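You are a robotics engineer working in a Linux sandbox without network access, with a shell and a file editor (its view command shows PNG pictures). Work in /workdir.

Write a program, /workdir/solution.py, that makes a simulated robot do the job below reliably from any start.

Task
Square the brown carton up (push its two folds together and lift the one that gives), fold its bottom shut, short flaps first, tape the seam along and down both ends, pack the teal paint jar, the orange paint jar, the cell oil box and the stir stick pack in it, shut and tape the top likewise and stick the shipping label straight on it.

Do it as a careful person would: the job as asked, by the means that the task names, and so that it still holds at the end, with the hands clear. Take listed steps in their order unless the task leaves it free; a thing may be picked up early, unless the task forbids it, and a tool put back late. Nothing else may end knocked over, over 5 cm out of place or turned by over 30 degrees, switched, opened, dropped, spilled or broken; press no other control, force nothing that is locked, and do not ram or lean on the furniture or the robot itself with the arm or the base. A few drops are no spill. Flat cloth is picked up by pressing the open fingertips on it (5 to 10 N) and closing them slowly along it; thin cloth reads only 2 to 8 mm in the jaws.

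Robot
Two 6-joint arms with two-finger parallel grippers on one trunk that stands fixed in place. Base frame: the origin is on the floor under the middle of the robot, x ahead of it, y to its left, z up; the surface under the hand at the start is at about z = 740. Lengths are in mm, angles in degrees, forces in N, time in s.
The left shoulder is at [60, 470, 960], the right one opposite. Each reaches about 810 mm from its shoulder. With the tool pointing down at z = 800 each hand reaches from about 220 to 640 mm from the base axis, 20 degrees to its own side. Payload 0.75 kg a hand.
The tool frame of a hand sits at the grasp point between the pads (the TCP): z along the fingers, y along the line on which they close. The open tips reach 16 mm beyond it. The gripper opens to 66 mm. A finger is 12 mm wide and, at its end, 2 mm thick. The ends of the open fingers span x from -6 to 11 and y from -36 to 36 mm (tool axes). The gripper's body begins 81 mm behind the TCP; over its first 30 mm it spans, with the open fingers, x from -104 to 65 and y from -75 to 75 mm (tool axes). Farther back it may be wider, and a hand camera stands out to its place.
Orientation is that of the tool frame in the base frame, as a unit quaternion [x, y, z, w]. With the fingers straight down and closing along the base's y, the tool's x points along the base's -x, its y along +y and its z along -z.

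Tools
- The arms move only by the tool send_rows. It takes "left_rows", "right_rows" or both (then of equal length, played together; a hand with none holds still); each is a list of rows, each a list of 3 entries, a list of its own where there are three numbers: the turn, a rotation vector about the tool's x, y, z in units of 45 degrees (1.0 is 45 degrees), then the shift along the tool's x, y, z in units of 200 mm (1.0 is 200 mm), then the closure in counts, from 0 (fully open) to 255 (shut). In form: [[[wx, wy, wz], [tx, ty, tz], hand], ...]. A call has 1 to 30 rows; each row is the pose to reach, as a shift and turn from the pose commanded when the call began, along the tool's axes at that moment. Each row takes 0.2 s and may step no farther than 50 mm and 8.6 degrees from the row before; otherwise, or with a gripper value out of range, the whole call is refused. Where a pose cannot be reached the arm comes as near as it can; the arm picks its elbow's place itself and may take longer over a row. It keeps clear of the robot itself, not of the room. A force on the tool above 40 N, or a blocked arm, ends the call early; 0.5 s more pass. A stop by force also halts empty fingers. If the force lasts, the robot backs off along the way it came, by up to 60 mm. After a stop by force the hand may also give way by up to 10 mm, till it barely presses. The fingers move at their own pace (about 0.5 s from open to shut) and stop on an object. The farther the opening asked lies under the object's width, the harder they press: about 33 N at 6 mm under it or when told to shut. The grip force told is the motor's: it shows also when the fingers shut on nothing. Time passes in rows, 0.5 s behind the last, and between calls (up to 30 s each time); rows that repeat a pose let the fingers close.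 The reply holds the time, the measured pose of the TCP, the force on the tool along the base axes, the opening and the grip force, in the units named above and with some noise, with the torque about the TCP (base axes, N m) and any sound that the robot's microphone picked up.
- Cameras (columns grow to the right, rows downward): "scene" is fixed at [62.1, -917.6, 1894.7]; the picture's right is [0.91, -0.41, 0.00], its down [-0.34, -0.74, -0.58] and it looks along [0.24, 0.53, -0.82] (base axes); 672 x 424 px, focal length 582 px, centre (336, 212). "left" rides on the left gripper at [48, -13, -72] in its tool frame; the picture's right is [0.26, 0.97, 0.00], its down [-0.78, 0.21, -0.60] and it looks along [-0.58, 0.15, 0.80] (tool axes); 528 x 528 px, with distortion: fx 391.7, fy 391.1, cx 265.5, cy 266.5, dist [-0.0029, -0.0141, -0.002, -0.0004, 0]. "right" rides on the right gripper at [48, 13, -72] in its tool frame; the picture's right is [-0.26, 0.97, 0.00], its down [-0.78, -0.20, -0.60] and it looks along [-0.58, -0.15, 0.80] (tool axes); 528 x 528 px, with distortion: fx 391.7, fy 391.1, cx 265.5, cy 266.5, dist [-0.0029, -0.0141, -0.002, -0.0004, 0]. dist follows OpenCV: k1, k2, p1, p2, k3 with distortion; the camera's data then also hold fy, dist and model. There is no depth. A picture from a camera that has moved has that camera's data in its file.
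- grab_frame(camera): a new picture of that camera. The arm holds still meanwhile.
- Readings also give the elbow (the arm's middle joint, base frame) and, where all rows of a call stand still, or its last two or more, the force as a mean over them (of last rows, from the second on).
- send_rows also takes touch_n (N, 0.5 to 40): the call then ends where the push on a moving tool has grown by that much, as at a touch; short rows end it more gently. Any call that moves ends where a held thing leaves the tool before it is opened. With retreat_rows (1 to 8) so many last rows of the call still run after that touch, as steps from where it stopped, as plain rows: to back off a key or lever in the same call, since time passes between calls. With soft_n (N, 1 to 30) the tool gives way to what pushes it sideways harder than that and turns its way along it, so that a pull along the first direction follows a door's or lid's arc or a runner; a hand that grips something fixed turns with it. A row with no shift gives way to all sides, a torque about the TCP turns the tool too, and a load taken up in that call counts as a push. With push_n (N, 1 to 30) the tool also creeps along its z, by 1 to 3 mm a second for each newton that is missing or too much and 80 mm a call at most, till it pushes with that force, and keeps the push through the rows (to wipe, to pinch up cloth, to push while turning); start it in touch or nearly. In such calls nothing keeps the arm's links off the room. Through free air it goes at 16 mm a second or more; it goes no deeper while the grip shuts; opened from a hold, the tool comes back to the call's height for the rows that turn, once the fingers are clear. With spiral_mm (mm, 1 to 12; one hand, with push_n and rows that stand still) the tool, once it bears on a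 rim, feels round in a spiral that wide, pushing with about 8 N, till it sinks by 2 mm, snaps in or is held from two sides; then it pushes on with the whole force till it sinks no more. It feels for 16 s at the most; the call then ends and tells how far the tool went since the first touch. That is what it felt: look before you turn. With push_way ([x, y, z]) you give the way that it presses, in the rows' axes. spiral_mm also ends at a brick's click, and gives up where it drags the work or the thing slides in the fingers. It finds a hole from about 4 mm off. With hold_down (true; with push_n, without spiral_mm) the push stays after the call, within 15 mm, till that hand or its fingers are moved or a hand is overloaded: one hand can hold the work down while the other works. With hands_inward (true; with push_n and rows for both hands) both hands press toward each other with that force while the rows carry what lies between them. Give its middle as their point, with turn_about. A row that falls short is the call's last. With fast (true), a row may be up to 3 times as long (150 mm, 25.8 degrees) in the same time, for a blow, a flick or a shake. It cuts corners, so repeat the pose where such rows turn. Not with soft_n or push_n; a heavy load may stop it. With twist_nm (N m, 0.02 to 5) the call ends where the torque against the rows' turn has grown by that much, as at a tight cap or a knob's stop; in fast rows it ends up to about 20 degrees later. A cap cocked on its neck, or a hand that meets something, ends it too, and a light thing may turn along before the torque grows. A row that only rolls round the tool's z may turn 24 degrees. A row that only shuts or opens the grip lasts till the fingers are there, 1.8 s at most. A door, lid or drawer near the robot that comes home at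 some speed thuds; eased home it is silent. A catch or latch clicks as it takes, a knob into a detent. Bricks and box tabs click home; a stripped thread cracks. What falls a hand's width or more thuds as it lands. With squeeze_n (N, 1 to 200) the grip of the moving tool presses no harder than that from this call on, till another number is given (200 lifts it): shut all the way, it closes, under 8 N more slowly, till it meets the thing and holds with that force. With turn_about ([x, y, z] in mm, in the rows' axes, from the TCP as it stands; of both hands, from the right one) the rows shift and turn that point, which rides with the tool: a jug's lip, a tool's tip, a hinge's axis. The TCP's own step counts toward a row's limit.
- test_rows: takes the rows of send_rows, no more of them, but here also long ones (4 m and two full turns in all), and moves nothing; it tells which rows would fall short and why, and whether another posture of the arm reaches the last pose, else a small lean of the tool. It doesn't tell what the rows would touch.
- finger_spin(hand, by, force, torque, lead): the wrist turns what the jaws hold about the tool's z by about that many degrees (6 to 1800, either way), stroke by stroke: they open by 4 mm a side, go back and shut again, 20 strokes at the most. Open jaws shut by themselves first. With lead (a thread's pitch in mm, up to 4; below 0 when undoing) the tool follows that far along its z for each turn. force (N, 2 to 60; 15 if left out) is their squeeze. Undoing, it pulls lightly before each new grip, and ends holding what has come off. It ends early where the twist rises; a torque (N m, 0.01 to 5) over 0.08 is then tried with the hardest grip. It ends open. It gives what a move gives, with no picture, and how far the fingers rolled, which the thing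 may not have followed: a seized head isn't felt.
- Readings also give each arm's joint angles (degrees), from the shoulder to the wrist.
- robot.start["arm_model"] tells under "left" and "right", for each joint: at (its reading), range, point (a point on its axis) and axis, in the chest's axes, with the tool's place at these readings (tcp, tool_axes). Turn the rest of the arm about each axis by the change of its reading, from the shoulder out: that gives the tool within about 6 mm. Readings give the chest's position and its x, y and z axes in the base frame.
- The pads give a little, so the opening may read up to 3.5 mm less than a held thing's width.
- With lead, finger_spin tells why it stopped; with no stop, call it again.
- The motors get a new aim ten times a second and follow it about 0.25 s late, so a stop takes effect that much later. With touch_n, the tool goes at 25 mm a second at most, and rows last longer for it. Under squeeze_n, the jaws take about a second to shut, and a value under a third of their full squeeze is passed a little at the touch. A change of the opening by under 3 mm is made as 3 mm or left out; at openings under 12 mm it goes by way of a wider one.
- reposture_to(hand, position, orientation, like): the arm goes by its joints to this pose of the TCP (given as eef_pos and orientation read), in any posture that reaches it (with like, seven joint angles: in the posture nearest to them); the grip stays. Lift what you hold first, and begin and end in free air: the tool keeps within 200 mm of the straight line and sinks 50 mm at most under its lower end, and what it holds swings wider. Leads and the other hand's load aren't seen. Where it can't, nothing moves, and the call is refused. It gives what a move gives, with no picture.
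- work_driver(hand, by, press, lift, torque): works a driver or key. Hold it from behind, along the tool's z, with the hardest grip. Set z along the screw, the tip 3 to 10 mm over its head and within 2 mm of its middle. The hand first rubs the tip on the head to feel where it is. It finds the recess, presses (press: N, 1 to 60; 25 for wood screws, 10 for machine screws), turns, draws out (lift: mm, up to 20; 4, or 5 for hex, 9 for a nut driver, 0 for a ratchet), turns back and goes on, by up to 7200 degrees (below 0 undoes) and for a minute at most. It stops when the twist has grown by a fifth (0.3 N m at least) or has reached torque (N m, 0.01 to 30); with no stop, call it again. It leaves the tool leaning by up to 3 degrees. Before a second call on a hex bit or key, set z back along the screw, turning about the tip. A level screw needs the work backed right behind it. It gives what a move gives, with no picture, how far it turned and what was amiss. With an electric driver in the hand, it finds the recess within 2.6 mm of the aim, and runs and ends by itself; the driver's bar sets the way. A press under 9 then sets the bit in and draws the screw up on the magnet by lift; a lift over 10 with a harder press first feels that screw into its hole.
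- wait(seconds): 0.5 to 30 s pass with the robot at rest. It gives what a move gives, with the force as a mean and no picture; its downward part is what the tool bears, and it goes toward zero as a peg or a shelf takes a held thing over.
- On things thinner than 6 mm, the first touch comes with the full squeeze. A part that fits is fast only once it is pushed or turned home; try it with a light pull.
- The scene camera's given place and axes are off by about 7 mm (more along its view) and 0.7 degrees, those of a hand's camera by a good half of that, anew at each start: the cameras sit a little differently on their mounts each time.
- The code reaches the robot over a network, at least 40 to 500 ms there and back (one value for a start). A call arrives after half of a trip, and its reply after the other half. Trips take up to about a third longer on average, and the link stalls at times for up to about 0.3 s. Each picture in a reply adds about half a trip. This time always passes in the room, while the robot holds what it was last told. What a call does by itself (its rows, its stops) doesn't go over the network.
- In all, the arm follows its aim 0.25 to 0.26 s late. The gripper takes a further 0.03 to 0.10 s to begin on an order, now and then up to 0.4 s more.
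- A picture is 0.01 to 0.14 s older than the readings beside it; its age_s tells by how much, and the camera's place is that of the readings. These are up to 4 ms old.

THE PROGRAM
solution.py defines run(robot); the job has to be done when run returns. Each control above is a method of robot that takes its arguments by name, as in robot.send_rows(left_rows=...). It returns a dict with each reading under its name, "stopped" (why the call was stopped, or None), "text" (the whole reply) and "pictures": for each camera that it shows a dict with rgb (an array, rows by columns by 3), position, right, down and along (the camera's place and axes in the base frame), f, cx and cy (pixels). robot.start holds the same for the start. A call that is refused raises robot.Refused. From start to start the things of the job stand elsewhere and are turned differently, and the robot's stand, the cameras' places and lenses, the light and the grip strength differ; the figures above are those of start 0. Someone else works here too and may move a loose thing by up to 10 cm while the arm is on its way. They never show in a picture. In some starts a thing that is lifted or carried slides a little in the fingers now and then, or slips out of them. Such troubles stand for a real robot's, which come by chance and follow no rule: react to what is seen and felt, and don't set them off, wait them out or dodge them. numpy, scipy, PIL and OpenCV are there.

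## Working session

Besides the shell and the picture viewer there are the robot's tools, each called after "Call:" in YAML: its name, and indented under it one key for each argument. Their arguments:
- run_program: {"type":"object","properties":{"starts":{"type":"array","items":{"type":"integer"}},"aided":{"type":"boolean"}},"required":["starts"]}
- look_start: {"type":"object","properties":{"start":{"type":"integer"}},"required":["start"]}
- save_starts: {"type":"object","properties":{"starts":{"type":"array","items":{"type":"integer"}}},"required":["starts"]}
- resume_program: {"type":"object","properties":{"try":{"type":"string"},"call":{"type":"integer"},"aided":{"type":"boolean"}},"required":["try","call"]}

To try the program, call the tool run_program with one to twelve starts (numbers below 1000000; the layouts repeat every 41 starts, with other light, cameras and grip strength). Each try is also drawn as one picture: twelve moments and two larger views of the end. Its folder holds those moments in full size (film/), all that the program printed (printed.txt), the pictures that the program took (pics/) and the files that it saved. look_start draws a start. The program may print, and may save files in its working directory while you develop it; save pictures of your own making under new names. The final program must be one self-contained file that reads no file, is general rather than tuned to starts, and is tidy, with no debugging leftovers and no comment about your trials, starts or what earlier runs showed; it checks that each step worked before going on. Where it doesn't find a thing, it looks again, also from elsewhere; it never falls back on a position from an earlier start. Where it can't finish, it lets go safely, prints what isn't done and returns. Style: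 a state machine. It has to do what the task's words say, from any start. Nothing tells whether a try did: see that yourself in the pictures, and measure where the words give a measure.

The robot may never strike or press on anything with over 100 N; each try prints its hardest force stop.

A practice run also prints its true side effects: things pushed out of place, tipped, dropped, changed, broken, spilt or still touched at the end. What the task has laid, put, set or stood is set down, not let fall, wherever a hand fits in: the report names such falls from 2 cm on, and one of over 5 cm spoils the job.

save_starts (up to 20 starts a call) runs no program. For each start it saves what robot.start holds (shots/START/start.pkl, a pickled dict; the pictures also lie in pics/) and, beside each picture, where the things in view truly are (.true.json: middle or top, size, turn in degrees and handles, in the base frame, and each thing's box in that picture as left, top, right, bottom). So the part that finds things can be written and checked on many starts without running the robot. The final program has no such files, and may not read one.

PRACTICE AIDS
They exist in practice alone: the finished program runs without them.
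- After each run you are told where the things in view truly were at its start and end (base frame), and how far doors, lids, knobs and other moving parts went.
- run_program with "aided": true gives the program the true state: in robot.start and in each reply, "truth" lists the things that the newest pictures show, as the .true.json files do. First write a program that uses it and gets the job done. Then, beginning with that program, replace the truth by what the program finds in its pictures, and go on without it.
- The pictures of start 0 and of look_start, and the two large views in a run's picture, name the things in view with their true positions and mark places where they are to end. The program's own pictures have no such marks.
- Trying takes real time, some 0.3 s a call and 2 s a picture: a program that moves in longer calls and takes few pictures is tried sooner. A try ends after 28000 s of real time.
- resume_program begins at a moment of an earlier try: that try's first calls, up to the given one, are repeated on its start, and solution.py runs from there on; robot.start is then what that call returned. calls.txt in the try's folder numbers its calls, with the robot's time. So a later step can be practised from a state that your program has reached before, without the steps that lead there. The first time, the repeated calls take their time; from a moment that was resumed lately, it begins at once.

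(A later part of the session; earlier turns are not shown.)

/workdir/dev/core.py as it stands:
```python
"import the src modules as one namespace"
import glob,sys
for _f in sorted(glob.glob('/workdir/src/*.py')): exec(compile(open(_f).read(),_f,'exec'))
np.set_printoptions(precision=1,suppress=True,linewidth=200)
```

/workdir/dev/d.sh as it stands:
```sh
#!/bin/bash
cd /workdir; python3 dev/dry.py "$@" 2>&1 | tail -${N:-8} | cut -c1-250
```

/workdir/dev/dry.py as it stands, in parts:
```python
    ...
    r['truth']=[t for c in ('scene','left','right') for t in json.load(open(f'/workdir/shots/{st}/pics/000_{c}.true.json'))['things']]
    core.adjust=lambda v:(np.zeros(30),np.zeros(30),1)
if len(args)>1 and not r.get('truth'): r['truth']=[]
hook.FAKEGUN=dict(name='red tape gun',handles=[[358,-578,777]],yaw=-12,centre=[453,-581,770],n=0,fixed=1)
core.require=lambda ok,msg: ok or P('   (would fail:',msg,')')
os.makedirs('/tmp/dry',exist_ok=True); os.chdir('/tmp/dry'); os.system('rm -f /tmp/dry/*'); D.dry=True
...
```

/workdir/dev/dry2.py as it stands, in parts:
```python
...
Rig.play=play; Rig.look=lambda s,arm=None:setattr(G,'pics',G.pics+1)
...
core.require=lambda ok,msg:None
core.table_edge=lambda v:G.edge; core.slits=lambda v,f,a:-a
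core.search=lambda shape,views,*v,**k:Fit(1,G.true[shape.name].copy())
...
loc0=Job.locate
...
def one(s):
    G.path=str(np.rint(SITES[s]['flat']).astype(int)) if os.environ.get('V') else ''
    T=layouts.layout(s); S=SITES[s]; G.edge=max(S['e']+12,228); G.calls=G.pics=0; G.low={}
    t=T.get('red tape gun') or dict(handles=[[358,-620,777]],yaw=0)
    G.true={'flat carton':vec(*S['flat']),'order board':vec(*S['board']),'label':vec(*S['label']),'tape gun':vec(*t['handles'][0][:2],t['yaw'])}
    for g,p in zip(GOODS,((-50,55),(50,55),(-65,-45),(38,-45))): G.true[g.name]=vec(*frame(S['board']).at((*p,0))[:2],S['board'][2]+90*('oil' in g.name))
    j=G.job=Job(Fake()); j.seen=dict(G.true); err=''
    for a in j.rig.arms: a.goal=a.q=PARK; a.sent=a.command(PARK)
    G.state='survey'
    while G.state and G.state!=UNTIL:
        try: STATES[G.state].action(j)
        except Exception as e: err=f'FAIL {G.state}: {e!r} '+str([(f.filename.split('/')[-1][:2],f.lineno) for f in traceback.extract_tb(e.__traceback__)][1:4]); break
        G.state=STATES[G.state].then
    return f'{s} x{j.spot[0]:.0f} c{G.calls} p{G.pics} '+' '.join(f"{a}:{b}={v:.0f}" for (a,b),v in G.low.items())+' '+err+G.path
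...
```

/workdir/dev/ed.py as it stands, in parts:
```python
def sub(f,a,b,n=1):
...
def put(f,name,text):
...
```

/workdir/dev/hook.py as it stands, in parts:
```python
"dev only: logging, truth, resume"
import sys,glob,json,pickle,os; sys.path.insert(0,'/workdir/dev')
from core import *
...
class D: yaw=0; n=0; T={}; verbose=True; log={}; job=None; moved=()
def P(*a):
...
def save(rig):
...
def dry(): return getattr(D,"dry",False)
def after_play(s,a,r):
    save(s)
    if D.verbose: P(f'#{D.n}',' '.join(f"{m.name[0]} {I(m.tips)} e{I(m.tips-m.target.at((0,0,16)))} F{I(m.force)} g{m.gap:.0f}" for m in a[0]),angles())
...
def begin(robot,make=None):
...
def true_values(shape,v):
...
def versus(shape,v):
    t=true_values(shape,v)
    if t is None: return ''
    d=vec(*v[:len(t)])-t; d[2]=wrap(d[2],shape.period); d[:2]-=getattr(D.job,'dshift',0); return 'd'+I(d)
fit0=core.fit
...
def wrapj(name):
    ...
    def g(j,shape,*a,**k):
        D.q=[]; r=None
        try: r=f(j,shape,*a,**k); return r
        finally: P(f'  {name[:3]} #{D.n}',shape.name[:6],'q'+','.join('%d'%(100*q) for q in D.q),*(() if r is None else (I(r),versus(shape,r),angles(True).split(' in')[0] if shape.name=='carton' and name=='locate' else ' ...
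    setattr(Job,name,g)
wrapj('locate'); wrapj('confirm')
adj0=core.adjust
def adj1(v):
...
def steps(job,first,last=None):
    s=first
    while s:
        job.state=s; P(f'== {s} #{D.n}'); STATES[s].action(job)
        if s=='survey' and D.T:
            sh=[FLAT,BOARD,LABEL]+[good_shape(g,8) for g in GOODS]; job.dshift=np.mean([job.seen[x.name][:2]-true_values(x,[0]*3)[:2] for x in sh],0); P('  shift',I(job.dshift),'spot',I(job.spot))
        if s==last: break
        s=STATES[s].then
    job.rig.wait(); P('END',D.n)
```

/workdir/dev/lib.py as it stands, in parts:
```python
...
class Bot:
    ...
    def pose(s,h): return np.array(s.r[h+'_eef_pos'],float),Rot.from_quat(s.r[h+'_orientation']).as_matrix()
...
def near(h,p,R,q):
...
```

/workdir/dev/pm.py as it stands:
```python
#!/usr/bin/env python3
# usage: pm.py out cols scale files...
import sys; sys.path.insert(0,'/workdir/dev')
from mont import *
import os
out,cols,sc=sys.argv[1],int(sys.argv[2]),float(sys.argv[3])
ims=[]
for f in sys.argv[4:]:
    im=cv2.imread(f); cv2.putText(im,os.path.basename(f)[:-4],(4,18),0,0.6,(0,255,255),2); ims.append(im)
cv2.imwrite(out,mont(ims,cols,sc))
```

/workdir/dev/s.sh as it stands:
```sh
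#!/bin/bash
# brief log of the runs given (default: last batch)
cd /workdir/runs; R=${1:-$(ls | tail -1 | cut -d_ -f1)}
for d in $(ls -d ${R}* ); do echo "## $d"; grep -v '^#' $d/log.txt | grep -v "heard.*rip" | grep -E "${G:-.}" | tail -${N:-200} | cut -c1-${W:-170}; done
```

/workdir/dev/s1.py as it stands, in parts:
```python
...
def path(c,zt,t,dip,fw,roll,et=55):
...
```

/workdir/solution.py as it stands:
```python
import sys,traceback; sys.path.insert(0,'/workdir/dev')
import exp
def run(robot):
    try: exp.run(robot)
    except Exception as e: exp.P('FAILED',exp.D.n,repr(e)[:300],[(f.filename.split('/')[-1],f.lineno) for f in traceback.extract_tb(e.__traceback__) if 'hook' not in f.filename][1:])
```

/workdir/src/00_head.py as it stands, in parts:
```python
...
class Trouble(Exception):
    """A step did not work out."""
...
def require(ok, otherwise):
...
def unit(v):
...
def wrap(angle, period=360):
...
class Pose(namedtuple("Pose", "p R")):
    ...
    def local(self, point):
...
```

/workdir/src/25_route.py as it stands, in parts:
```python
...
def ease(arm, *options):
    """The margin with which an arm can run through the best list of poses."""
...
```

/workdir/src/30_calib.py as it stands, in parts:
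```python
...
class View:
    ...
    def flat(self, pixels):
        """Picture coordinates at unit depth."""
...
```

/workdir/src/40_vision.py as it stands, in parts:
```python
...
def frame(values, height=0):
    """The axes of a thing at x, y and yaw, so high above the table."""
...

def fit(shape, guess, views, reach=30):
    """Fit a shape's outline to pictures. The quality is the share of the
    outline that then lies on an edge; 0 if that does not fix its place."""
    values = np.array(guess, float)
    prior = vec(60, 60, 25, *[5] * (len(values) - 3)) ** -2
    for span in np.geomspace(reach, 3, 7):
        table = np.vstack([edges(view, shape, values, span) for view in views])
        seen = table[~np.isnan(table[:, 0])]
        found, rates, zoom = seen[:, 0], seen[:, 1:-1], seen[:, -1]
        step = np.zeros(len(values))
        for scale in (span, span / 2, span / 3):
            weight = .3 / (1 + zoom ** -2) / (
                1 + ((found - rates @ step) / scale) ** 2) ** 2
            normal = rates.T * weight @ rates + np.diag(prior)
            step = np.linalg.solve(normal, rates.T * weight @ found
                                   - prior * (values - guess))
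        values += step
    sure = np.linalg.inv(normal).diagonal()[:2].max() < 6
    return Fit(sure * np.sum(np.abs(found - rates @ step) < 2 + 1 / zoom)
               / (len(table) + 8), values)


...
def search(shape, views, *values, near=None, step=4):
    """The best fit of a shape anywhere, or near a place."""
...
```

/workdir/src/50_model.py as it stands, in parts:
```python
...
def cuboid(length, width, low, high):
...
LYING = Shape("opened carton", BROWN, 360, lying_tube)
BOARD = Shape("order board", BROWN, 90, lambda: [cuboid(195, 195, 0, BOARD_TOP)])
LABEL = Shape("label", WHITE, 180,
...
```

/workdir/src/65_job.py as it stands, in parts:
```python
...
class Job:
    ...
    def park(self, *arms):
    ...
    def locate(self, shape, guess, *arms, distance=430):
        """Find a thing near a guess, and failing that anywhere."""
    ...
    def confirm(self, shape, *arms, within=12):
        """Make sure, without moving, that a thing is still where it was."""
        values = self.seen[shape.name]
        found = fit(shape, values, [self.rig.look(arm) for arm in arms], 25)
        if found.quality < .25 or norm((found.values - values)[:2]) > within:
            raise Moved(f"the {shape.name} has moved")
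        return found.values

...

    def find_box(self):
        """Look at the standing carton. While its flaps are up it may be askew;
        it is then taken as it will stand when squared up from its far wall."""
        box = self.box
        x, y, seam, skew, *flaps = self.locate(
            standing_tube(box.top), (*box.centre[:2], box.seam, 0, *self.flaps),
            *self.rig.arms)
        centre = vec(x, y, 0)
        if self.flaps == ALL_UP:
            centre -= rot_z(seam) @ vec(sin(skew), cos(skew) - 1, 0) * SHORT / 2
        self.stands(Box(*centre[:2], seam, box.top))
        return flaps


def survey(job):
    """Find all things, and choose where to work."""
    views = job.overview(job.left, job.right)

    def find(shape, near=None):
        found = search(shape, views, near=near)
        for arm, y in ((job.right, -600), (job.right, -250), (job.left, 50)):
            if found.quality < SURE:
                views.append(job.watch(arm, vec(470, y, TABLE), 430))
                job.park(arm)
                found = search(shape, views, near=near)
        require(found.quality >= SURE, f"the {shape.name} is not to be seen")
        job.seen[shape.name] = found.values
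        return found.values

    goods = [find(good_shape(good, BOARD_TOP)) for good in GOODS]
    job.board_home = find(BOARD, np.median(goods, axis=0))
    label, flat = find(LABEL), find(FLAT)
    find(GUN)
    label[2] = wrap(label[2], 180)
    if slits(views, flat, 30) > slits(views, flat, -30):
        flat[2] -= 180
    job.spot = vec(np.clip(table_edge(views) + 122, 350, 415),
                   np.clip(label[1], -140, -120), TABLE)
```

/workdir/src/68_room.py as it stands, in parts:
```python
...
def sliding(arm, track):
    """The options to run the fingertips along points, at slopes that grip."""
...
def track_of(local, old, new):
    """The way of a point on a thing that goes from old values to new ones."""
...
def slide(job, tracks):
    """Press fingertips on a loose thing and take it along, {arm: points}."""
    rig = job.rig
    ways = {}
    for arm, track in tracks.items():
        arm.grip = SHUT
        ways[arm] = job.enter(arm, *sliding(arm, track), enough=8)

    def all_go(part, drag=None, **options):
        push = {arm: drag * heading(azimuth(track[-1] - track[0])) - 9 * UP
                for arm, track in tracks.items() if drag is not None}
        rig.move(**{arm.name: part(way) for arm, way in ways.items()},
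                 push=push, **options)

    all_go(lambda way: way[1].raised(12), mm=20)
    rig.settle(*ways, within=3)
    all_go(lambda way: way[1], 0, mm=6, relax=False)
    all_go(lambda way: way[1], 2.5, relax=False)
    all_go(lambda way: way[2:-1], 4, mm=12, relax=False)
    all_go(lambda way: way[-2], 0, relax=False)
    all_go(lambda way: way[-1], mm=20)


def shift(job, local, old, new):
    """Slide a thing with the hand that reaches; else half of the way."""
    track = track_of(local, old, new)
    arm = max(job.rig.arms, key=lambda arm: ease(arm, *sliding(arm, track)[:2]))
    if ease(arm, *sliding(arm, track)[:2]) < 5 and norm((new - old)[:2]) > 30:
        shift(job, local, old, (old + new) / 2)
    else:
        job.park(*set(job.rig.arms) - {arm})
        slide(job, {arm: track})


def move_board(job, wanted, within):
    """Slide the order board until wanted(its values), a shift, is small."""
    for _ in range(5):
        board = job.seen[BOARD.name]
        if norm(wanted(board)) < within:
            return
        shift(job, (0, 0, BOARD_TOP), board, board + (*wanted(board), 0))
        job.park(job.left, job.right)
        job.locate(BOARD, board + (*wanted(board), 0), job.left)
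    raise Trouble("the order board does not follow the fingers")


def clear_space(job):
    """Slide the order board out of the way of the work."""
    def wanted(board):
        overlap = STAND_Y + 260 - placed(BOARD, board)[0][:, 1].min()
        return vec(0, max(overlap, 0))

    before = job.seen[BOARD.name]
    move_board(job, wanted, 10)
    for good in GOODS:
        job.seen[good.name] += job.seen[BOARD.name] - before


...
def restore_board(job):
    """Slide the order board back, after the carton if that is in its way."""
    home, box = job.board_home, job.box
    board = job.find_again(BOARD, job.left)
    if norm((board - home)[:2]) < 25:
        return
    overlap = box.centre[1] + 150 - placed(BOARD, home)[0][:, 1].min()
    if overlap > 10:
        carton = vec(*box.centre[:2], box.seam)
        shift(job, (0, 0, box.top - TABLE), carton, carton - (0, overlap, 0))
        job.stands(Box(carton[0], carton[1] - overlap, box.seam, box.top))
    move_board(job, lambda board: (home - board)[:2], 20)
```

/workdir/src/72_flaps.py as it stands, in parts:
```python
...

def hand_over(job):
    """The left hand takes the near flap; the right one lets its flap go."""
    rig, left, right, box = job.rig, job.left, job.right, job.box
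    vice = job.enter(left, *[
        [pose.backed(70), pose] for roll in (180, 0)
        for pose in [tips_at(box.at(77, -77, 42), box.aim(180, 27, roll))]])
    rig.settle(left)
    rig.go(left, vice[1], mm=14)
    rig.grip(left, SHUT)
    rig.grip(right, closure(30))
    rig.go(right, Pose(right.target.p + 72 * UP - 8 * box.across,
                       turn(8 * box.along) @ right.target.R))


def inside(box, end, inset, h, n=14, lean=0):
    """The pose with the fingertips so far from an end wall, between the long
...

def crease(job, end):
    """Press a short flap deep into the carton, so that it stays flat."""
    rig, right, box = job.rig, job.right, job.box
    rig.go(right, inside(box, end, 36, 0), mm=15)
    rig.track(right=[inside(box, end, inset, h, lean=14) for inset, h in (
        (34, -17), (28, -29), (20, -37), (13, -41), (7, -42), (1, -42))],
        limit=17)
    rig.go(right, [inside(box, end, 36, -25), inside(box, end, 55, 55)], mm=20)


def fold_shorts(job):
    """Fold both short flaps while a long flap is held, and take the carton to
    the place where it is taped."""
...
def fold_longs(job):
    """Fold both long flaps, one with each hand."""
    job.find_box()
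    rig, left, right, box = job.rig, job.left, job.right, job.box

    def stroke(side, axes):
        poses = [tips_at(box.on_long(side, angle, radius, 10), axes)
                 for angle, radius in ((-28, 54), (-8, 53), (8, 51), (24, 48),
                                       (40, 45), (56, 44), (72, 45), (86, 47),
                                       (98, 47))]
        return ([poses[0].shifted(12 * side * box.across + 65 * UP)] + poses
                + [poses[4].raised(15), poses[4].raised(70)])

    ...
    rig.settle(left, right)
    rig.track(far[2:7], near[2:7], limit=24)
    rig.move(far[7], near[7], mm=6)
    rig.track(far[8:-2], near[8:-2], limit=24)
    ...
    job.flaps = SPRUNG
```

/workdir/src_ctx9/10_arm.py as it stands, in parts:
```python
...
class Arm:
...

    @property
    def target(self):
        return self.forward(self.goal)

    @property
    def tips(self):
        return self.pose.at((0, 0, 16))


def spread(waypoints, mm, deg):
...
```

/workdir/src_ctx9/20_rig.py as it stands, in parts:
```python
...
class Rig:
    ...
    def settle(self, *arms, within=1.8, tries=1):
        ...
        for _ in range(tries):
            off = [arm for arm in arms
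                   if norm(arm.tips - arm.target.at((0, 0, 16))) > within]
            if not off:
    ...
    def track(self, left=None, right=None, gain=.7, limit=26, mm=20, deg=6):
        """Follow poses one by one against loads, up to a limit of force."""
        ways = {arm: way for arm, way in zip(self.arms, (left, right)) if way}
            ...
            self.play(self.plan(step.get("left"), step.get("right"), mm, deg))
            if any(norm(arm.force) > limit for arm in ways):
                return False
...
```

View /tmp/m.png

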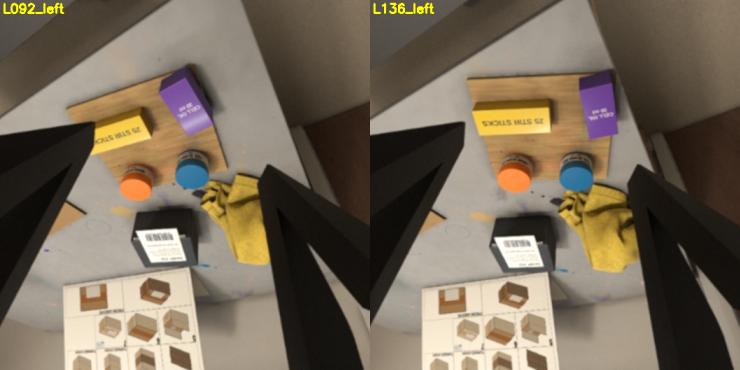

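```bash
cd /workdir && python3 - <<'E'
import sys; sys.path.insert(0,'/workdir/dev')
from ed import *
sub('50','BOARD = Shape("order board", BROWN, 90, lambda: [cuboid(195, 195, 0, BOARD_TOP)])','BOARD = Shape("order board", BROWN, 180,\n              lambda longer: [cuboid(195 + longer, 195 - longer, 0, BOARD_TOP)])')
sub('65','def find(shape, near=None):','def find(shape, *values, near=None):'); sub('65','search(shape, views, near=near)','search(shape, views, *values, near=near)',2)
sub('65','find(BOARD, np.median(goods, axis=0))','find(BOARD, 0, near=np.median(goods, axis=0))')
sub('68','- 9 * UP','- 19 * UP'); sub('68','way[1], 2.5,','way[1], 4,'); sub('68','way[2:-1], 4,','way[2:-1], 8,')
put('68','move_board','''
def move_board(job, goal, local):
    """Slide the order board to a place, by a point on it."""
    for _ in range(5):
        board = job.seen[BOARD.name]
        if norm(goal - board[:2]) < 16:
            return
        guess = shift(job, (*local[:2], BOARD_TOP), board, vec(*goal, *board[2:]))
        job.park(job.right)
        job.locate(BOARD, guess, job.left)
    raise Trouble("the order board does not follow the fingers")
''')
put('68','shift','''
def shift(job, local, old, new):
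    """Slide a thing with the hand that reaches, or else a part of the way.
    Returns its new values."""
    track = track_of(local, old, new)
    margins = {arm: ease(arm, *sliding(arm, track)[:2]) for arm in job.rig.arms}
    idle, arm = sorted(margins, key=margins.get)
    if margins[arm] < 5 and norm((new - old)[:2]) > 30:
        return shift(job, local, old, old + .7 * (new - old))
    job.park(idle)
    slide(job, {arm: track})
    return new
''')
put('68','clear_space','''
def clear_space(job):
    """Slide the order board out of the way of the work. It stays straight if
    it is taken at its centre of weight, which lies toward the jars."""
    board = job.seen[BOARD.name]
    jars = np.mean([frame(job.seen[good.name]).p for good in GOODS if good.round], 0)
    move_board(job, vec(board[0], max(board[1], STAND_Y + 372)),
               16 * unit(frame(board).local(jars)))
    for good in GOODS:
        job.seen[good.name][:2] += (job.seen[BOARD.name] - board)[:2]
''')
sub('68','move_board(job, lambda board: (home - board)[:2], 20)','move_board(job, home[:2], (0, 0))')
sub('/workdir/dev/dry2.py',"'order board':vec(*S['board'])","'order board':vec(*S['board'],5)")
sub('/workdir/dev/hook.py',"wrap(d[2],shape.period)","wrap(d[2],90 if shape is BOARD else shape.period)")
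E
cat > dev/exp.py <<'E'
from hook import *
def run(robot):
    j=begin(robot); D.top=True
    j.board_home=j.seen[BOARD.name]=np.r_[j.seen[BOARD.name],0]
    steps(j,'clear space')
E
python3 dev/dry2.py 34 | cut -c1-300
```

```text
34 x369 c608 p108  
```

Call:
resume_program:
  try: "103_start46"
  call: 81
  aided: true

```text
start 46: the program ran to its end; ended at 183 s after 0 calls; force stops 0; side effects: none; picture: runs/104_start46/film.png
truly, at the start (base frame, mm): brown carton middle [457.0, -317.0, 742.0], turned -59.0 degrees; teal paint jar middle [445.0, 121.0, 769.0], turned -96.0 degrees; brown carton inside top [419.0, -340.0, 818.0], turned -59.0 degrees; orange paint jar middle [434.0, 21.0, 769.0], turned -96.0 degrees; cell oil box middle [347.0, 146.0, 766.0], turned -96.0 degrees; stir stick pack middle [336.0, 44.0, 761.0], turned -96.0 degrees; shipping label middle [564.0, -69.0, 815.0], turned -80.0 degrees; order board middle [385.0, 77.0, 744.0], turned -96.0 degrees; brown carton left bottom flap middle [369.0, -335.0, 748.0], turned to 0.0 degrees (shut 90.0, open 0.0); brown carton front bottom flap middle [381.0, -362.0, 742.0], turned to 0.0 degrees (shut 90.0, open 0.0); brown carton left wall middle [441.0, -291.0, 748.0], turned to 2.0 degrees (shut 90.0, open 0.0); rumpled yellow t-shirt middle [607.0, 133.0, 776.0], its own corners (two of the hem, then the upper outer ends) [[607.0, 213.0, 742.0], [618.0, 140.0, 742.0], [515.0, 86.0, 741.0], [690.0, 188.0, 741.0]], the middle of its top edge [594.0, 51.0, 745.0], 19% lying open; label feeder middle [589.0, -65.0, 777.0], turned -80.0 degrees; brown carton left top flap middle [514.0, -247.0, 748.0], turned to 0.0 degrees (shut 90.0, open 0.0); brown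 carton front top flap middle [533.0, -271.0, 742.0], turned to 0.0 degrees (shut 90.0, open 0.0); brown carton back bottom flap middle [458.0, -491.0, 751.0], turned to 0.0 degrees (shut 90.0, open 0.0)
truly, at the end (base frame, mm): teal paint jar middle [445.0, 121.0, 769.0], turned -96.0 degrees; brown carton inside top [419.0, -340.0, 818.0], turned -59.0 degrees; orange paint jar middle [434.0, 21.0, 769.0], turned -96.0 degrees; cell oil box middle [347.0, 146.0, 766.0], turned -96.0 degrees; stir stick pack middle [336.0, 44.0, 761.0], turned -96.0 degrees; shipping label middle [564.0, -69.0, 815.0], turned -80.0 degrees; brown carton back bottom flap middle [458.0, -491.0, 751.0], turned to 0.0 degrees (shut 90.0, open 0.0); brown carton front bottom flap middle [381.0, -362.0, 742.0], turned to 0.0 degrees (shut 90.0, open 0.0); brown carton right bottom flap middle [477.0, -515.0, 744.0], turned to -0.0 degrees (shut 90.0, open 0.0); brown carton left bottom flap middle [369.0, -335.0, 748.0], turned to 0.0 degrees (shut 90.0, open 0.0); brown carton back wall middle [534.0, -445.0, 751.0], turned to 178.0 degrees (shut 90.0, open 0.0); brown carton left wall middle [441.0, -291.0, 748.0], turned to 2.0 degrees (shut 90.0, open 0.0)
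truly, parts that move: brown carton left bottom flap turns from 90 (shut) to 0 (open) degrees: 0 at the start, 0 to 0 on the way, 0 at the end; brown carton front bottom flap turns from 90 (shut) to 0 (open) degrees: 0 at the start, 0 to 0 on the way, 0 at the end; brown carton left wall turns from 90 (shut) to 0 (open) degrees: 2 at the start, 2 to 2 on the way, 2 at the end; brown carton left top flap turns from 90 (shut) to 0 (open) degrees: 0 at the start, 0 to 0 on the way, 0 at the end; brown carton front top flap turns from 90 (shut) to 0 (open) degrees: 0 at the start, 0 to 0 on the way, 0 at the end; brown carton back bottom flap turns from 90 (shut) to 0 (open) degrees: 0 at the start, 0 to 0 on the way, 0 at the end; brown carton right bottom flap turns from 90 (shut) to 0 (open) degrees: -0 at the start, -0 to -0 on the way, -0 at the end; brown carton back wall turns from 90 (shut) to 0 (open) degrees: 178 at the start, 178 to 178 on the way, 178 at the end
```

```bash
cd /workdir; dev/s.sh
```

```text
## 104_start46
resumed from /workdir/runs/103_start46/states.bin 81 dist 0.7
FAILED 81 KeyError('order board') [('exp.py', 4)]
```

```bash
cd /workdir && python3 - <<'E'
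import sys; sys.path.insert(0,'/workdir/dev')
from ed import *
f='/workdir/dev/hook.py'
sub(f,"job.state=s; P(f'== {s} #{D.n}');","job.state=s; save(job.rig); P(f'== {s} @{getattr(D,\"played\",D.n)}');")
sub(f,"def after_play(s,a,r):\n    save(s)","def after_play(s,a,r):\n    save(s); D.played=D.n")
f='/workdir/dev/dry.py'
sub(f,"(np.zeros(30),np.zeros(30),1)","(np.zeros(30),np.zeros(30),1,np.zeros((1,3))+740)")
sub(f,"core.require=","core.fit=lambda shape,guess,views,reach=0:Fit(1,np.array(guess,float))\ncore.search=lambda shape,views,*v,**k:Fit(1,vec(*true_values(shape,[0]*3),*v))\ncore.from_above=lambda views,colour,places:np.ones(np.shape(places)[:-1])\ncore.slits=lambda v,f,a:-a; core.table_edge=lambda v:232\ncore.require=")
E
cat > dev/exp.py <<'E'
from hook import *
FIRST=None; LAST=None
def run(robot):
    j=begin(robot); D.top=True
    steps(j,FIRST or getattr(j,'state','calibrate'),LAST)
E
dev/d.sh 103_start46 69
```

```text
dry end 831
```

Call:
run_program:
  starts: [46,7]
  aided: true

```text
start 46: the program ran to its end; ended at 321 s after 147 calls; force stops 0; side effects: order board was pushed out of place; picture: runs/105_start46/film.png
truly, at the start (base frame, mm): brown carton middle [457.0, -317.0, 742.0], turned -59.0 degrees; teal paint jar middle [445.0, 121.0, 769.0], turned -96.0 degrees; brown carton inside top [419.0, -340.0, 818.0], turned -59.0 degrees; orange paint jar middle [434.0, 21.0, 769.0], turned -96.0 degrees; cell oil box middle [347.0, 146.0, 766.0], turned -96.0 degrees; stir stick pack middle [336.0, 44.0, 761.0], turned -96.0 degrees; shipping label middle [564.0, -69.0, 815.0], turned -80.0 degrees; order board middle [385.0, 77.0, 744.0], turned -96.0 degrees; brown carton left bottom flap middle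 [369.0, -335.0, 748.0], turned to 0.0 degrees (shut 90.0, open 0.0); brown carton front bottom flap middle [381.0, -362.0, 742.0], turned to 0.0 degrees (shut 90.0, open 0.0); brown carton left wall middle [441.0, -291.0, 748.0], turned to 2.0 degrees (shut 90.0, open 0.0); rumpled yellow t-shirt middle [607.0, 133.0, 776.0], its own corners (two of the hem, then the upper outer ends) [[607.0, 213.0, 742.0], [618.0, 140.0, 742.0], [515.0, 86.0, 741.0], [690.0, 188.0, 741.0]], the middle of its top edge [594.0, 51.0, 745.0], 19% lying open; label feeder middle [589.0, -65.0, 777.0], turned -80.0 degrees; brown carton left top flap middle [514.0, -247.0, 748.0], turned to 0.0 degrees (shut 90.0, open 0.0); brown carton front top flap middle [533.0, -271.0, 742.0], turned to 0.0 degrees (shut 90.0, open 0.0); brown carton back bottom flap middle [458.0, -491.0, 751.0], turned to 0.0 degrees (shut 90.0, open 0.0)
truly, at the end (base frame, mm): brown carton middle [389.0, -159.0, 742.0], turned -77.0 degrees; teal paint jar middle [449.0, 189.0, 769.0], turned -97.0 degrees; orange paint jar middle [437.0, 89.0, 769.0], turned -97.0 degrees; cell oil box middle [352.0, 216.0, 766.0], turned -97.0 degrees; stir stick pack middle [339.0, 113.0, 761.0], turned -97.0 degrees; shipping label middle [564.0, -69.0, 815.0], turned -80.0 degrees; brown carton back bottom flap middle [312.0, -219.0, 890.0], turned to 0.0 degrees (shut 90.0, open 0.0); brown carton back wall middle [398.0, -199.0, 890.0], turned to 106.1 degrees (shut 90.0, open 0.0); brown carton right bottom flap middle [335.0, -302.0, 815.0], turned to -0.0 degrees (shut 90.0, open 0.0); brown carton left bottom flap middle [287.0, -94.0, 816.0], turned to 0.0 degrees (shut 90.0, open 0.0); brown carton back top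 flap middle [485.0, -179.0, 890.0], turned to 0.0 degrees (shut 90.0, open 0.0); brown carton right wall middle [418.0, -283.0, 815.0], turned to 73.9 degrees (shut 90.0, open 0.0); brown carton left wall middle [370.0, -75.0, 816.0], turned to 73.9 degrees (shut 90.0, open 0.0); brown carton front bottom flap middle [302.0, -179.0, 742.0], turned to 0.3 degrees (shut 90.0, open 0.0); brown carton right top flap middle [500.0, -264.0, 815.0], turned to -0.0 degrees (shut 90.0, open 0.0); brown carton left top flap middle [453.0, -56.0, 816.0], turned to 0.0 degrees (shut 90.0, open 0.0)
truly, parts that move: brown carton left bottom flap turns from 90 (shut) to 0 (open) degrees: 0 at the start, 0 to 0 on the way, 0 at the end; brown carton front bottom flap turns from 90 (shut) to 0 (open) degrees: 0 at the start, 0 to 0.3 on the way, 0.3 at the end; brown carton left wall turns from 90 (shut) to 0 (open) degrees: 2 at the start, 2 to 135 on the way, 73.9 at the end; brown carton left top flap turns from 90 (shut) to 0 (open) degrees: 0 at the start, 0 to 0 on the way, 0 at the end; brown carton front top flap turns from 90 (shut) to 0 (open) degrees: 0 at the start, 0 to 0 on the way, 0 at the end; brown carton back bottom flap turns from 90 (shut) to 0 (open) degrees: 0 at the start, 0 to 0 on the way, 0 at the end; brown carton right bottom flap turns from 90 (shut) to 0 (open) degrees: -0 at the start, -0 to -0 on the way, -0 at the end; brown carton back wall turns from 90 (shut) to 0 (open) degrees: 178 at the start, 45 to 178 on the way, 106.1 at the end

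start 7: the program ran to its end; ended at 255 s after 124 calls; force stops 0; side effects: none; picture: runs/105_start7/film.png
truly, at the start (base frame, mm): brown carton middle [393.0, -88.0, 742.0], turned -87.0 degrees; teal paint jar middle [440.0, 258.0, 769.0], turned -91.0 degrees; brown carton inside top [349.0, -90.0, 818.0], turned -87.0 degrees; orange paint jar middle [438.0, 158.0, 769.0], turned -91.0 degrees; cell oil box middle [341.0, 275.0, 766.0], turned -91.0 degrees; stir stick pack middle [339.0, 172.0, 761.0], turned -91.0 degrees; shipping label middle [576.0, 122.0, 815.0], turned -91.0 degrees; order board middle [384.0, 209.0, 744.0], turned -91.0 degrees; brown carton left bottom flap middle [307.0, -62.0, 748.0], turned to 0.0 degrees (shut 90.0, open 0.0); brown carton front bottom flap middle [305.0, -92.0, 742.0], turned to 0.0 degrees (shut 90.0, open 0.0); brown carton left wall middle [392.0, -58.0, 748.0], turned to 2.0 degrees (shut 90.0, open 0.0); brown carton back bottom flap middle [312.0, -242.0, 751.0], turned to 0.0 degrees (shut 90.0, open 0.0); brown carton back wall middle [401.0, -238.0, 751.0], turned to 178.0 degrees (shut 90.0, open 0.0); brown carton left top flap middle [477.0, -53.0, 748.0], turned to 0.0 degrees (shut 90.0, open 0.0); brown carton front top flap middle [482.0, -83.0, 742.0], turned to 0.0 degrees (shut 90.0, open 0.0); brown carton right bottom flap middle [318.0, -272.0, 744.0], turned to -0.0 degrees (shut 90.0, open 0.0)
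truly, at the end (base frame, mm): brown carton middle [387.0, -95.0, 742.0], turned -88.0 degrees; teal paint jar middle [440.0, 258.0, 769.0], turned -91.0 degrees; orange paint jar middle [438.0, 158.0, 769.0], turned -91.0 degrees; cell oil box middle [341.0, 275.0, 766.0], turned -91.0 degrees; stir stick pack middle [339.0, 172.0, 761.0], turned -91.0 degrees; shipping label middle [576.0, 122.0, 815.0], turned -91.0 degrees; brown carton back bottom flap middle [299.0, -124.0, 893.0], turned to 0.0 degrees (shut 90.0, open 0.0); brown carton back wall middle [388.0, -120.0, 893.0], turned to 99.6 degrees (shut 90.0, open 0.0); brown carton right bottom flap middle [307.0, -218.0, 817.0], turned to -0.0 degrees (shut 90.0, open 0.0); brown carton left bottom flap middle [298.0, -4.0, 818.0], turned to 0.0 degrees (shut 90.0, open 0.0); brown carton back top flap middle [477.0, -116.0, 893.0], turned to 0.0 degrees (shut 90.0, open 0.0); brown carton right wall middle [392.0, -214.0, 817.0], turned to 80.4 degrees (shut 90.0, open 0.0); brown carton left wall middle [383.0, -1.0, 818.0], turned to 80.4 degrees (shut 90.0, open 0.0); brown carton front bottom flap middle [298.0, -99.0, 742.0], turned to -0.0 degrees (shut 90.0, open 0.0); brown carton right top flap middle [477.0, -211.0, 817.0], turned to -0.0 degrees (shut 90.0, open 0.0); brown carton left top flap middle [468.0, 3.0, 818.0], turned to 0.0 degrees (shut 90.0, open 0.0)
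truly, parts that move: brown carton left bottom flap turns from 90 (shut) to 0 (open) degrees: 0 at the start, 0 to 0 on the way, 0 at the end; brown carton front bottom flap turns from 90 (shut) to 0 (open) degrees: 0 at the start, 0 to 0 on the way, -0 at the end; brown carton left wall turns from 90 (shut) to 0 (open) degrees: 2 at the start, 2 to 135 on the way, 80.4 at the end; brown carton back bottom flap turns from 90 (shut) to 0 (open) degrees: 0 at the start, 0 to 0 on the way, 0 at the end; brown carton back wall turns from 90 (shut) to 0 (open) degrees: 178 at the start, 45 to 178 on the way, 99.6 at the end; brown carton left top flap turns from 90 (shut) to 0 (open) degrees: 0 at the start, 0 to 0 on the way, 0 at the end; brown carton front top flap turns from 90 (shut) to 0 (open) degrees: 0 at the start, 0 to 0 on the way, 0 at the end; brown carton right bottom flap turns from 90 (shut) to 0 (open) degrees: -0 at the start, -0 to -0 on the way, -0 at the end
```

```bash
cd /workdir; dev/s.sh
```

```text
## 105_start46
== calibrate @0
  cal agree 0.86 sd 0.02 table -1.2
== survey @68
  shift [5 -1] spot [360 -120 740]
== clear space @81
  loc #92 order  q62 [394 146 172 -7] d[1 2 -1] 
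== bring carton @90
  loc #97 flat c q87 [497 -383 -59] d[-4 -1 0] 
  loc #110 flat c q96 [409 -228 -77] d[-2 -1 0] 
== square up @108
  con #115 flat c q93 [409 -228 -77] d[-1 0 0] 
  loc #143 opened q70 [409 -235 -78 75] d[-3 -1 -1 1] 
== stand up @141
  con #147 opened q0
FAILED 147 Moved('the opened carton has moved') [('exp.py', 5), ('70_erect.py', 112), ('65_job.py', 84)]
## 105_start7
== calibrate @0
  cal agree 0.82 sd 0.02 table -1.2
== survey @68
  shift [-1 4] spot [360 -120 740]
== clear space @81
== bring carton @81
  loc #87 flat c q92 [401 -159 -86] d[4 0 1] 
== square up @85
  con #92 flat c q87 [401 -159 -86] d[4 -1 1] 
  loc #120 opened q63 [393 -168 -87 81] d[5 -2 1 1] 
== stand up @118
  con #124 opened q0
FAILED 124 Moved('the opened carton has moved') [('exp.py', 5), ('70_erect.py', 112), ('65_job.py', 84)]
```

```bash
cd /workdir && python3 dev/pm.py /tmp/m.png 2 0.7 runs/105_start7/L12[34]*.png; grep -A24 "bring carton" runs/105_start46/log.txt | cut -c1-120 | sed -n 5,16p;  grep -A16 "con #115" runs/105_start46/log.txt | cut -c1-120 | tail -14
```

```text
#98 l [374 469 1112] e[0 -1 -2] F[5 -1 2] g66 W2
#99 r [496 -383 854] e[-1 1 2] F[-6 -1 2] g0 W2
#100 r [496 -383 766] e[-2 0 2] F[2 0 4] g0 W2
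#101 r [491 -385 752] e[-6 -1 0] F[-10 -2 22] g0 W2
#102 r [491 -384 752] e[-6 -1 0] F[-6 -5 23] g0 W2
#103 r [401 -221 753] e[-4 4 1] F[-2 -8 18] g0 W2
#104 r [400 -220 753] e[-5 5 1] F[-2 1 15] g0 W2
#105 r [404 -225 852] e[-1 0 0] F[1 2 -5] g0 W2
#106 l [259 -15 1026] e[0 0 -1] F[-3 8 -3] g66 W2
#108 r [218 -310 1063] e[0 0 -2] F[4 4 4] g66 W2
  loc #110 flat c q96 [409 -228 -77] d[-2 -1 0] 
== square up @108
#118 l [367 -43 742] e[0 0 -1] F[-6 8 4] g0 W2
#119 l [369 -51 740] e[0 4 -3] F[-6 10 3] g0 r [448 -406 749] e[0 -5 1] F[9 -3 1] g0 W2
#120 l [369 -52 740] e[0 3 -3] F[-5 14 2] g0 r [449 -406 751] e[1 -6 2] F[11 -11 0] g0 W2
#121 l [370 -51 740] e[0 4 -2] F[-10 24 3] g0 r [448 -405 760] e[0 -5 2] F[8 -15 -4] g0 W6
#122 l [370 -52 740] e[0 3 -2] F[-4 18 2] g0 r [447 -403 773] e[0 -3 3] F[8 -18 -3] g0 W11
#123 l [369 -52 740] e[-1 3 -3] F[-10 29 4] g0 r [449 -399 789] e[1 1 5] F[2 -21 0] g0 W18
#124 l [368 -53 740] e[-2 2 -2] F[-9 28 1] g0 r [450 -393 806] e[2 7 9] F[2 -20 2] g0 W24
#125 l [368 -54 741] e[-1 1 -2] F[-7 17 2] g0 r [444 -385 824] e[0 2 6] F[10 -11 2] g0 W33
#126 l [369 -54 740] e[-1 1 -2] F[-6 13 2] g0 r [438 -364 852] e[0 1 5] F[3 -8 0] g0 W46
#127 l [369 -54 741] e[-1 1 -2] F[0 5 0] g0 r [433 -333 875] e[1 3 6] F[7 -5 2] g0 W62
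#128 l [369 -54 741] e[0 1 -2] F[0 4 0] g0 r [424 -302 889] e[-2 6 7] F[2 -4 2] g0 W75
#129 l [365 -56 764] e[-3 -1 -2] F[8 -8 -8] g0 r [423 -297 890] e[-2 8 7] F[2 -4 4] g0 W83
#130 l [365 -66 804] e[-5 -3 -2] F[7 -8 -6] g0 r [421 -294 890] e[-3 10 7] F[0 -3 2] g0 W96
#131 l [365 -81 839] e[-8 -2 -4] F[4 -5 -5] g0 r [419 -284 892] e[-4 12 7] F[-2 -3 0] g0 W110
```

View /tmp/m.png

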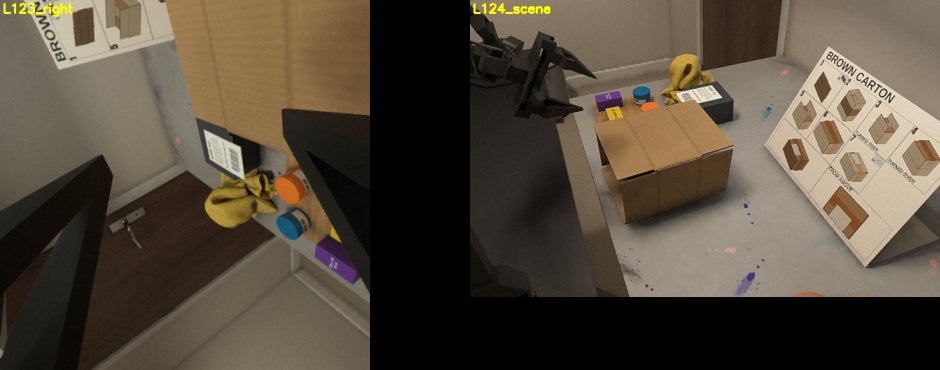

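```bash
cd /workdir && python3 - <<'E'
import sys; sys.path.insert(0,'/workdir/dev')
from ed import *
sub('40','def fit(shape, guess, views, reach=30):','def fit(shape, guess, views, reach=30, doubt=2.5):')
sub('40','0 if that does not fix its place."""','0 if its place stays in more doubt."""')
sub('40','.max() < 6','.max() < doubt ** 2')
sub('65','for arm in arms], 25)','for arm in arms], 25, 99)')
f='/workdir/dev/hook.py'
sub(f,"        try: r=f(j,shape,*a,**k); return r\n","        try: r=f(j,shape,*a,**k); return r\n        except Moved:\n            if not getattr(D,'lenient',0): raise\n            P('  MOVED?',versus(shape,j.seen[shape.name])); return j.seen[shape.name]\n")
sub('/workdir/dev/dry.py','reach=0:','*a:'); sub('/workdir/dev/dry2.py','reach=0:','*a:')
E
sed -i 's/D.top=True/D.top=True; D.lenient=1/' dev/exp.py; dev/d.sh 105_start46 141
```

```text
dry end 722
```

Call:
resume_program:
  try: "105_start46"
  call: 141
  aided: true

```text
start 46: the program ran to its end; ended at 501 s after 98 calls; force stops 0; side effects: order board was pushed out of place; kit box back bottom is still touched; kit box front bottom is still touched; picture: runs/106_start46/film.png
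truly, at the start (base frame, mm): brown carton middle [457.0, -317.0, 742.0], turned -59.0 degrees; teal paint jar middle [445.0, 121.0, 769.0], turned -96.0 degrees; brown carton inside top [419.0, -340.0, 818.0], turned -59.0 degrees; orange paint jar middle [434.0, 21.0, 769.0], turned -96.0 degrees; cell oil box middle [347.0, 146.0, 766.0], turned -96.0 degrees; stir stick pack middle [336.0, 44.0, 761.0], turned -96.0 degrees; shipping label middle [564.0, -69.0, 815.0], turned -80.0 degrees; order board middle [385.0, 77.0, 744.0], turned -96.0 degrees; brown carton left bottom flap middle [369.0, -335.0, 748.0], turned to 0.0 degrees (shut 90.0, open 0.0); brown carton front bottom flap middle [381.0, -362.0, 742.0], turned to 0.0 degrees (shut 90.0, open 0.0); brown carton left wall middle [441.0, -291.0, 748.0], turned to 2.0 degrees (shut 90.0, open 0.0); rumpled yellow t-shirt middle [607.0, 133.0, 776.0], its own corners (two of the hem, then the upper outer ends) [[607.0, 213.0, 742.0], [618.0, 140.0, 742.0], [515.0, 86.0, 741.0], [690.0, 188.0, 741.0]], the middle of its top edge [594.0, 51.0, 745.0], 19% lying open; label feeder middle [589.0, -65.0, 777.0], turned -80.0 degrees; brown carton left top flap middle [514.0, -247.0, 748.0], turned to 0.0 degrees (shut 90.0, open 0.0); brown carton front top flap middle [533.0, -271.0, 742.0], turned to 0.0 degrees (shut 90.0, open 0.0); brown carton back bottom flap middle [458.0, -491.0, 751.0], turned to 0.0 degrees (shut 90.0, open 0.0)
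truly, at the end (base frame, mm): brown carton middle [342.0, -173.0, 866.0], turned -45.0 degrees; brown carton inside top [396.0, -118.0, 911.0], turned -45.0 degrees; orange paint jar middle [437.0, 89.0, 769.0], turned -97.0 degrees; cell oil box middle [352.0, 216.0, 766.0], turned -97.0 degrees; shipping label middle [564.0, -69.0, 815.0], turned -80.0 degrees; brown carton front bottom flap middle [342.0, -172.0, 955.0], turned to 0.2 degrees (shut 90.0, open 0.0); brown carton back bottom flap middle [438.0, -66.0, 954.0], turned to 15.2 degrees (shut 90.0, open 0.0); brown carton left bottom flap middle [346.0, -66.0, 910.0], turned to 94.6 degrees (shut 90.0, open 0.0); brown carton back wall middle [445.0, -59.0, 866.0], turned to 87.6 degrees (shut 90.0, open 0.0); brown carton right bottom flap middle [443.0, -167.0, 926.0], turned to 70.7 degrees (shut 90.0, open 0.0); brown carton left wall middle [318.0, -40.0, 866.0], turned to 92.4 degrees (shut 90.0, open 0.0); brown carton front top flap middle [341.0, -173.0, 778.0], turned to -1.1 degrees (shut 90.0, open 0.0); brown carton right wall middle [469.0, -191.0, 866.0], turned to 92.4 degrees (shut 90.0, open 0.0); brown carton back top flap middle [445.0, -60.0, 778.0], turned to 1.3 degrees (shut 90.0, open 0.0); brown carton left top flap middle [318.0, -40.0, 782.0], turned to 0.0 degrees (shut 90.0, open 0.0); brown carton right top flap middle [469.0, -191.0, 782.0], turned to -0.0 degrees (shut 90.0, open 0.0)
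truly, parts that move: brown carton left bottom flap turns from 90 (shut) to 0 (open) degrees: 0 at the start, 0 to 167.7 on the way, 94.6 at the end; brown carton front bottom flap turns from 90 (shut) to 0 (open) degrees: 0 at the start, -2.1 to 6.5 on the way, 0.2 at the end; brown carton left wall turns from 90 (shut) to 0 (open) degrees: 2 at the start, 2 to 135 on the way, 92.4 at the end; brown carton left top flap turns from 90 (shut) to 0 (open) degrees: 0 at the start, 0 to 0 on the way, 0 at the end; brown carton front top flap turns from 90 (shut) to 0 (open) degrees: 0 at the start, -2 to 2.2 on the way, -1.1 at the end; brown carton back bottom flap turns from 90 (shut) to 0 (open) degrees: 0 at the start, -19.9 to 15.5 on the way, 15.2 at the end; brown carton right bottom flap turns from 90 (shut) to 0 (open) degrees: -0 at the start, -0 to 128 on the way, 70.7 at the end; brown carton back wall turns from 90 (shut) to 0 (open) degrees: 178 at the start, 45 to 178 on the way, 87.6 at the end
```

```bash
cd /workdir; dev/s.sh
```

```text
## 106_start46
resumed from /workdir/runs/105_start46/states.bin 143 dist 0.9
== stand up @143
  con #147 opened q73 [408 -231 -78 72] d[-3 2 -1 -2] 
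== fold bottom short flaps @154
  loc #159 carton q69 [360 -202 94 16 -1 -2 0 1] d[0 0 -1] W74 B:0,0,0,-4 T:0,-,1,-
  con #162 carton q70 [360 -202 94 17 -1 -3 -1 2] d[0 0 -1] 
== fold bottom long flaps @225
  loc #230 carton q75 [366 -126 140 0 -2 -4 88 88] d[0 1 0] W87 B:99,69,0,-6
    STOPPED 239 stopped in row 1 (left hand): the arm was blocked; the commanded pose is now the measured one
FAILED 241 Stopped('stopped in row 1 (left hand): the arm was blocked; the commanded pose is now the measured one') [('exp.py', 5), ('72_flaps.py', 156), ('20_rig.py', 13
```

```bash
cd /workdir && grep -E '^#(18[0-9]|19[0-9]|20[0-9]|21[0-6]|23[0-9])' runs/106_start46/log.txt | sed 's/ T:.*//; s/ g[0-9]*//g' | cut -c1-130
```

```text
#180 l [351 -160 903] e[-4 -2 0] F[-2 3 6] W91 B:110,0,0,-1
#181 l [348 -90 981] e[-2 1 -1] F[7 -10 -2] W89 B:56,0,0,-1
#182 l [272 -88 991] e[0 1 -2] F[5 -8 -3] W89 B:56,0,0,-1
#183 l [276 -150 961] e[-1 1 1] F[-2 9 1] W89 B:56,0,0,-1
#184 l [278 -150 962] e[1 1 1] F[-3 8 0] W89 B:56,0,0,-1
#185 r [440 -224 944] e[4 -8 0] F[-2 -1 0] W89 B:56,0,0,-5
#186 r [424 -218 1015] e[-1 -1 -1] F[-10 -6 -4] W87 B:56,0,0,-4
#187 r [319 -366 1018] e[0 0 -1] F[5 3 3] W87 B:56,0,0,-4
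#188 r [319 -360 968] e[0 -1 -3] F[1 0 4] W87 B:56,0,0,-4
#189 r [318 -358 970] e[-1 0 0] F[5 3 2] W87 B:56,0,0,-4
#190 l [277 -150 962] e[0 0 1] F[-3 8 1] r [318 -344 970] e[0 -1 -1] F[-5 -5 -2] W86 B:56,6,0,-4
#191 l [278 -150 962] e[1 1 1] F[-3 7 2] r [318 -328 970] e[2 -6 -1] F[-4 -8 -4] W87 B:56,17,0,-4
#192 l [278 -150 962] e[1 1 1] F[-3 9 3] r [316 -308 966] e[1 -3 1] F[-4 -8 -1] W87 B:56,34,0,-4
#193 l [278 -150 962] e[1 0 1] F[-3 10 4] r [315 -292 957] e[1 0 2] F[1 -3 5] W87 B:56,51,0,-4
#194 l [276 -151 962] e[-1 -1 1] F[-2 10 3] r [315 -285 948] e[2 0 1] F[0 -4 5] W86 B:56,62,-1,-4
#195 r [380 -328 971] e[0 0 -1] F[-5 -3 -3] W86 B:56,29,0,-4
#196 l [276 -152 961] e[0 -1 1] F[-3 6 4] r [379 -302 962] e[1 -3 -2] F[-5 -5 0] W88 B:56,39,0,-4
#197 l [277 -151 962] e[0 0 1] F[0 -2 5] r [379 -286 951] e[1 -3 0] F[1 -1 6] W90 B:56,55,0,-4
#198 l [277 -151 962] e[0 0 1] F[0 -2 5] r [378 -276 933] e[1 -3 1] F[1 -3 6] W90 B:56,74,0,-4
#199 r [376 -283 924] e[-2 7 6] F[4 7 6] W87 B:56,82,0,-4
#200 r [377 -283 906] e[-1 9 4] F[-6 0 6] W87 B:56,100,0,-6
#201 r [376 -288 892] e[-3 10 2] F[0 8 9] W87 B:56,114,0,-6
#202 r [375 -294 882] e[-4 12 1] F[0 12 8] W86 B:56,125,0,-6
#203 r [373 -298 881] e[-7 15 3] F[-1 19 9] W86 B:56,128,-1,-6
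#204 r [376 -271 973] e[-1 0 -1] F[2 0 -4] W86 B:56,69,0,-6
#205 r [367 -153 974] e[-1 -1 0] F[-5 -7 -3] W86 B:56,69,0,-6
#206 r [368 -153 923] e[-1 0 4] F[0 -1 9] W87 B:75,69,0,-6
#207 r [369 -152 908] e[1 -2 6] F[4 2 6] W87 B:109,69,0,-6
#208 r [369 -145 892] e[2 0 2] F[1 -2 9] W87 B:147,69,0,-6
#209 r [368 -139 879] e[1 -3 -3] F[-4 -8 4] W92 B:154,69,0,-6
#210 r [368 -132 876] e[1 -3 -2] F[-4 -8 2] W92 B:164,69,0,-6
#211 r [369 -128 875] e[3 -5 -2] F[-6 -12 1] W92 B:167,69,0,-6
#212 r [370 -125 875] e[5 -8 -1] F[-5 -14 3] W92 B:167,69,0,-6
#213 r [368 -171 972] e[-1 0 -2] F[1 1 -4] W87 B:99,69,0,-6
#214 r [373 -245 1019] e[-2 1 0] F[7 6 1] W87 B:99,69,0,-6
#215 r [281 -228 1013] e[-1 0 -1] F[5 5 0] W87 B:99,69,0,-6
#216 r [280 -227 943] e[-2 0 -1] F[1 1 3] W87 B:99,69,0,-6
#231 r [281 -210 1027] e[-1 0 -2] F[4 5 3] W87 B:99,69,0,-6
#232 l [434 -28 1030] e[-1 1 1] F[-7 7 -2] W87 B:99,69,0,-6
#233 l [426 -36 965] e[-1 2 1] F[0 0 4] r [288 -202 961] e[-1 -1 -2] F[0 0 4] W87 B:99,69,0,-6
#234 l [427 -39 961] e[-1 0 -2] F[-6 8 -1] r [288 -201 962] e[-1 0 -2] F[-2 -2 -1] W87 B:99,69,0,-6
#235 l [414 -53 967] e[-2 -1 -2] F[-7 8 -1] r [299 -188 968] e[-2 0 -1] F[-4 -4 -2] W87 B:99,69,0,-5
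#236 l [415 -57 968] e[9 5 0] F[-4 9 0] r [308 -177 967] e[-1 0 -1] F[-6 -6 0] W87 B:99,69,3,0
#237 l [416 -61 967] e[18 12 5] F[-2 12 3] r [317 -170 959] e[-1 -3 -2] F[-8 -10 0] W90 B:94,70,6,9
#238 l [426 -61 966] e[35 20 13] F[3 15 10] r [321 -162 948] e[-4 -3 -5] F[-14 -16 0] W91 B:94,70,2,13
```

```bash
cd /workdir && python3 - <<'E'
import sys; sys.path.insert(0,'/workdir/dev')
from ed import *
sub('10','''    @property
    def tips(self):
        return self.pose.at((0, 0, 16))
''','''    @property
    def tips(self):
        return self.pose.at((0, 0, 16))

    @property
    def lag(self):
        """How far the fingertips are from their aim."""
        return norm(self.tips - self.target.at((0, 0, 16)))
''')
sub('20','''            off = [arm for arm in arms
                   if norm(arm.tips - arm.target.at((0, 0, 16))) > within]''','''            off = [arm for arm in arms if arm.lag > within]''')
sub('20','if any(norm(arm.force) > limit for arm in ways):','if any(norm(arm.force) > limit or arm.lag > 22 for arm in ways):')
sub('20','"""Follow poses one by one against loads, up to a limit of force."""','"""Follow poses one by one against loads; False if they are too great."""')
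sub('65','def find_box(self):','def find_box(self, *arms):'); sub('65','            *self.rig.arms)\n','            *arms or self.rig.arms)\n')
put('72','crease','''
def crease(job, end):
    """Press a short flap deep into the carton, so that it stays flat."""
    rig, left, right, box = job.rig, job.left, job.right, job.box
    rig.go(right, inside(box, end, 36, 0), mm=15)
    rig.track([left.target], [inside(box, end, inset, h, lean=14) for inset, h in (
        (34, -17), (28, -29), (20, -37), (13, -41), (8, -42), (5, -42), (5, -42))],
        limit=25)
    inset = LONG / 2 - end * (right.tips - box.centre) @ box.along
    rig.go(right, [inside(box, end, 36, -25), inside(box, end, 55, 55)], mm=20)
    require(inset < 17, "a short flap does not go in far enough")
''')
sub('72','''    hand_over(job)
''','''    hand_over(job)
    job.flaps = (0, 0, 55, 0)
    job.find_box(right)
''')
sub('72','''    rig.track(far[2:7], near[2:7], limit=24)
''','''    require(rig.track(far[2:7], near[2:7], limit=24), "the long flaps jam")
''')
E
dev/d.sh 106_start46 154
```

```text
dry end 732
```

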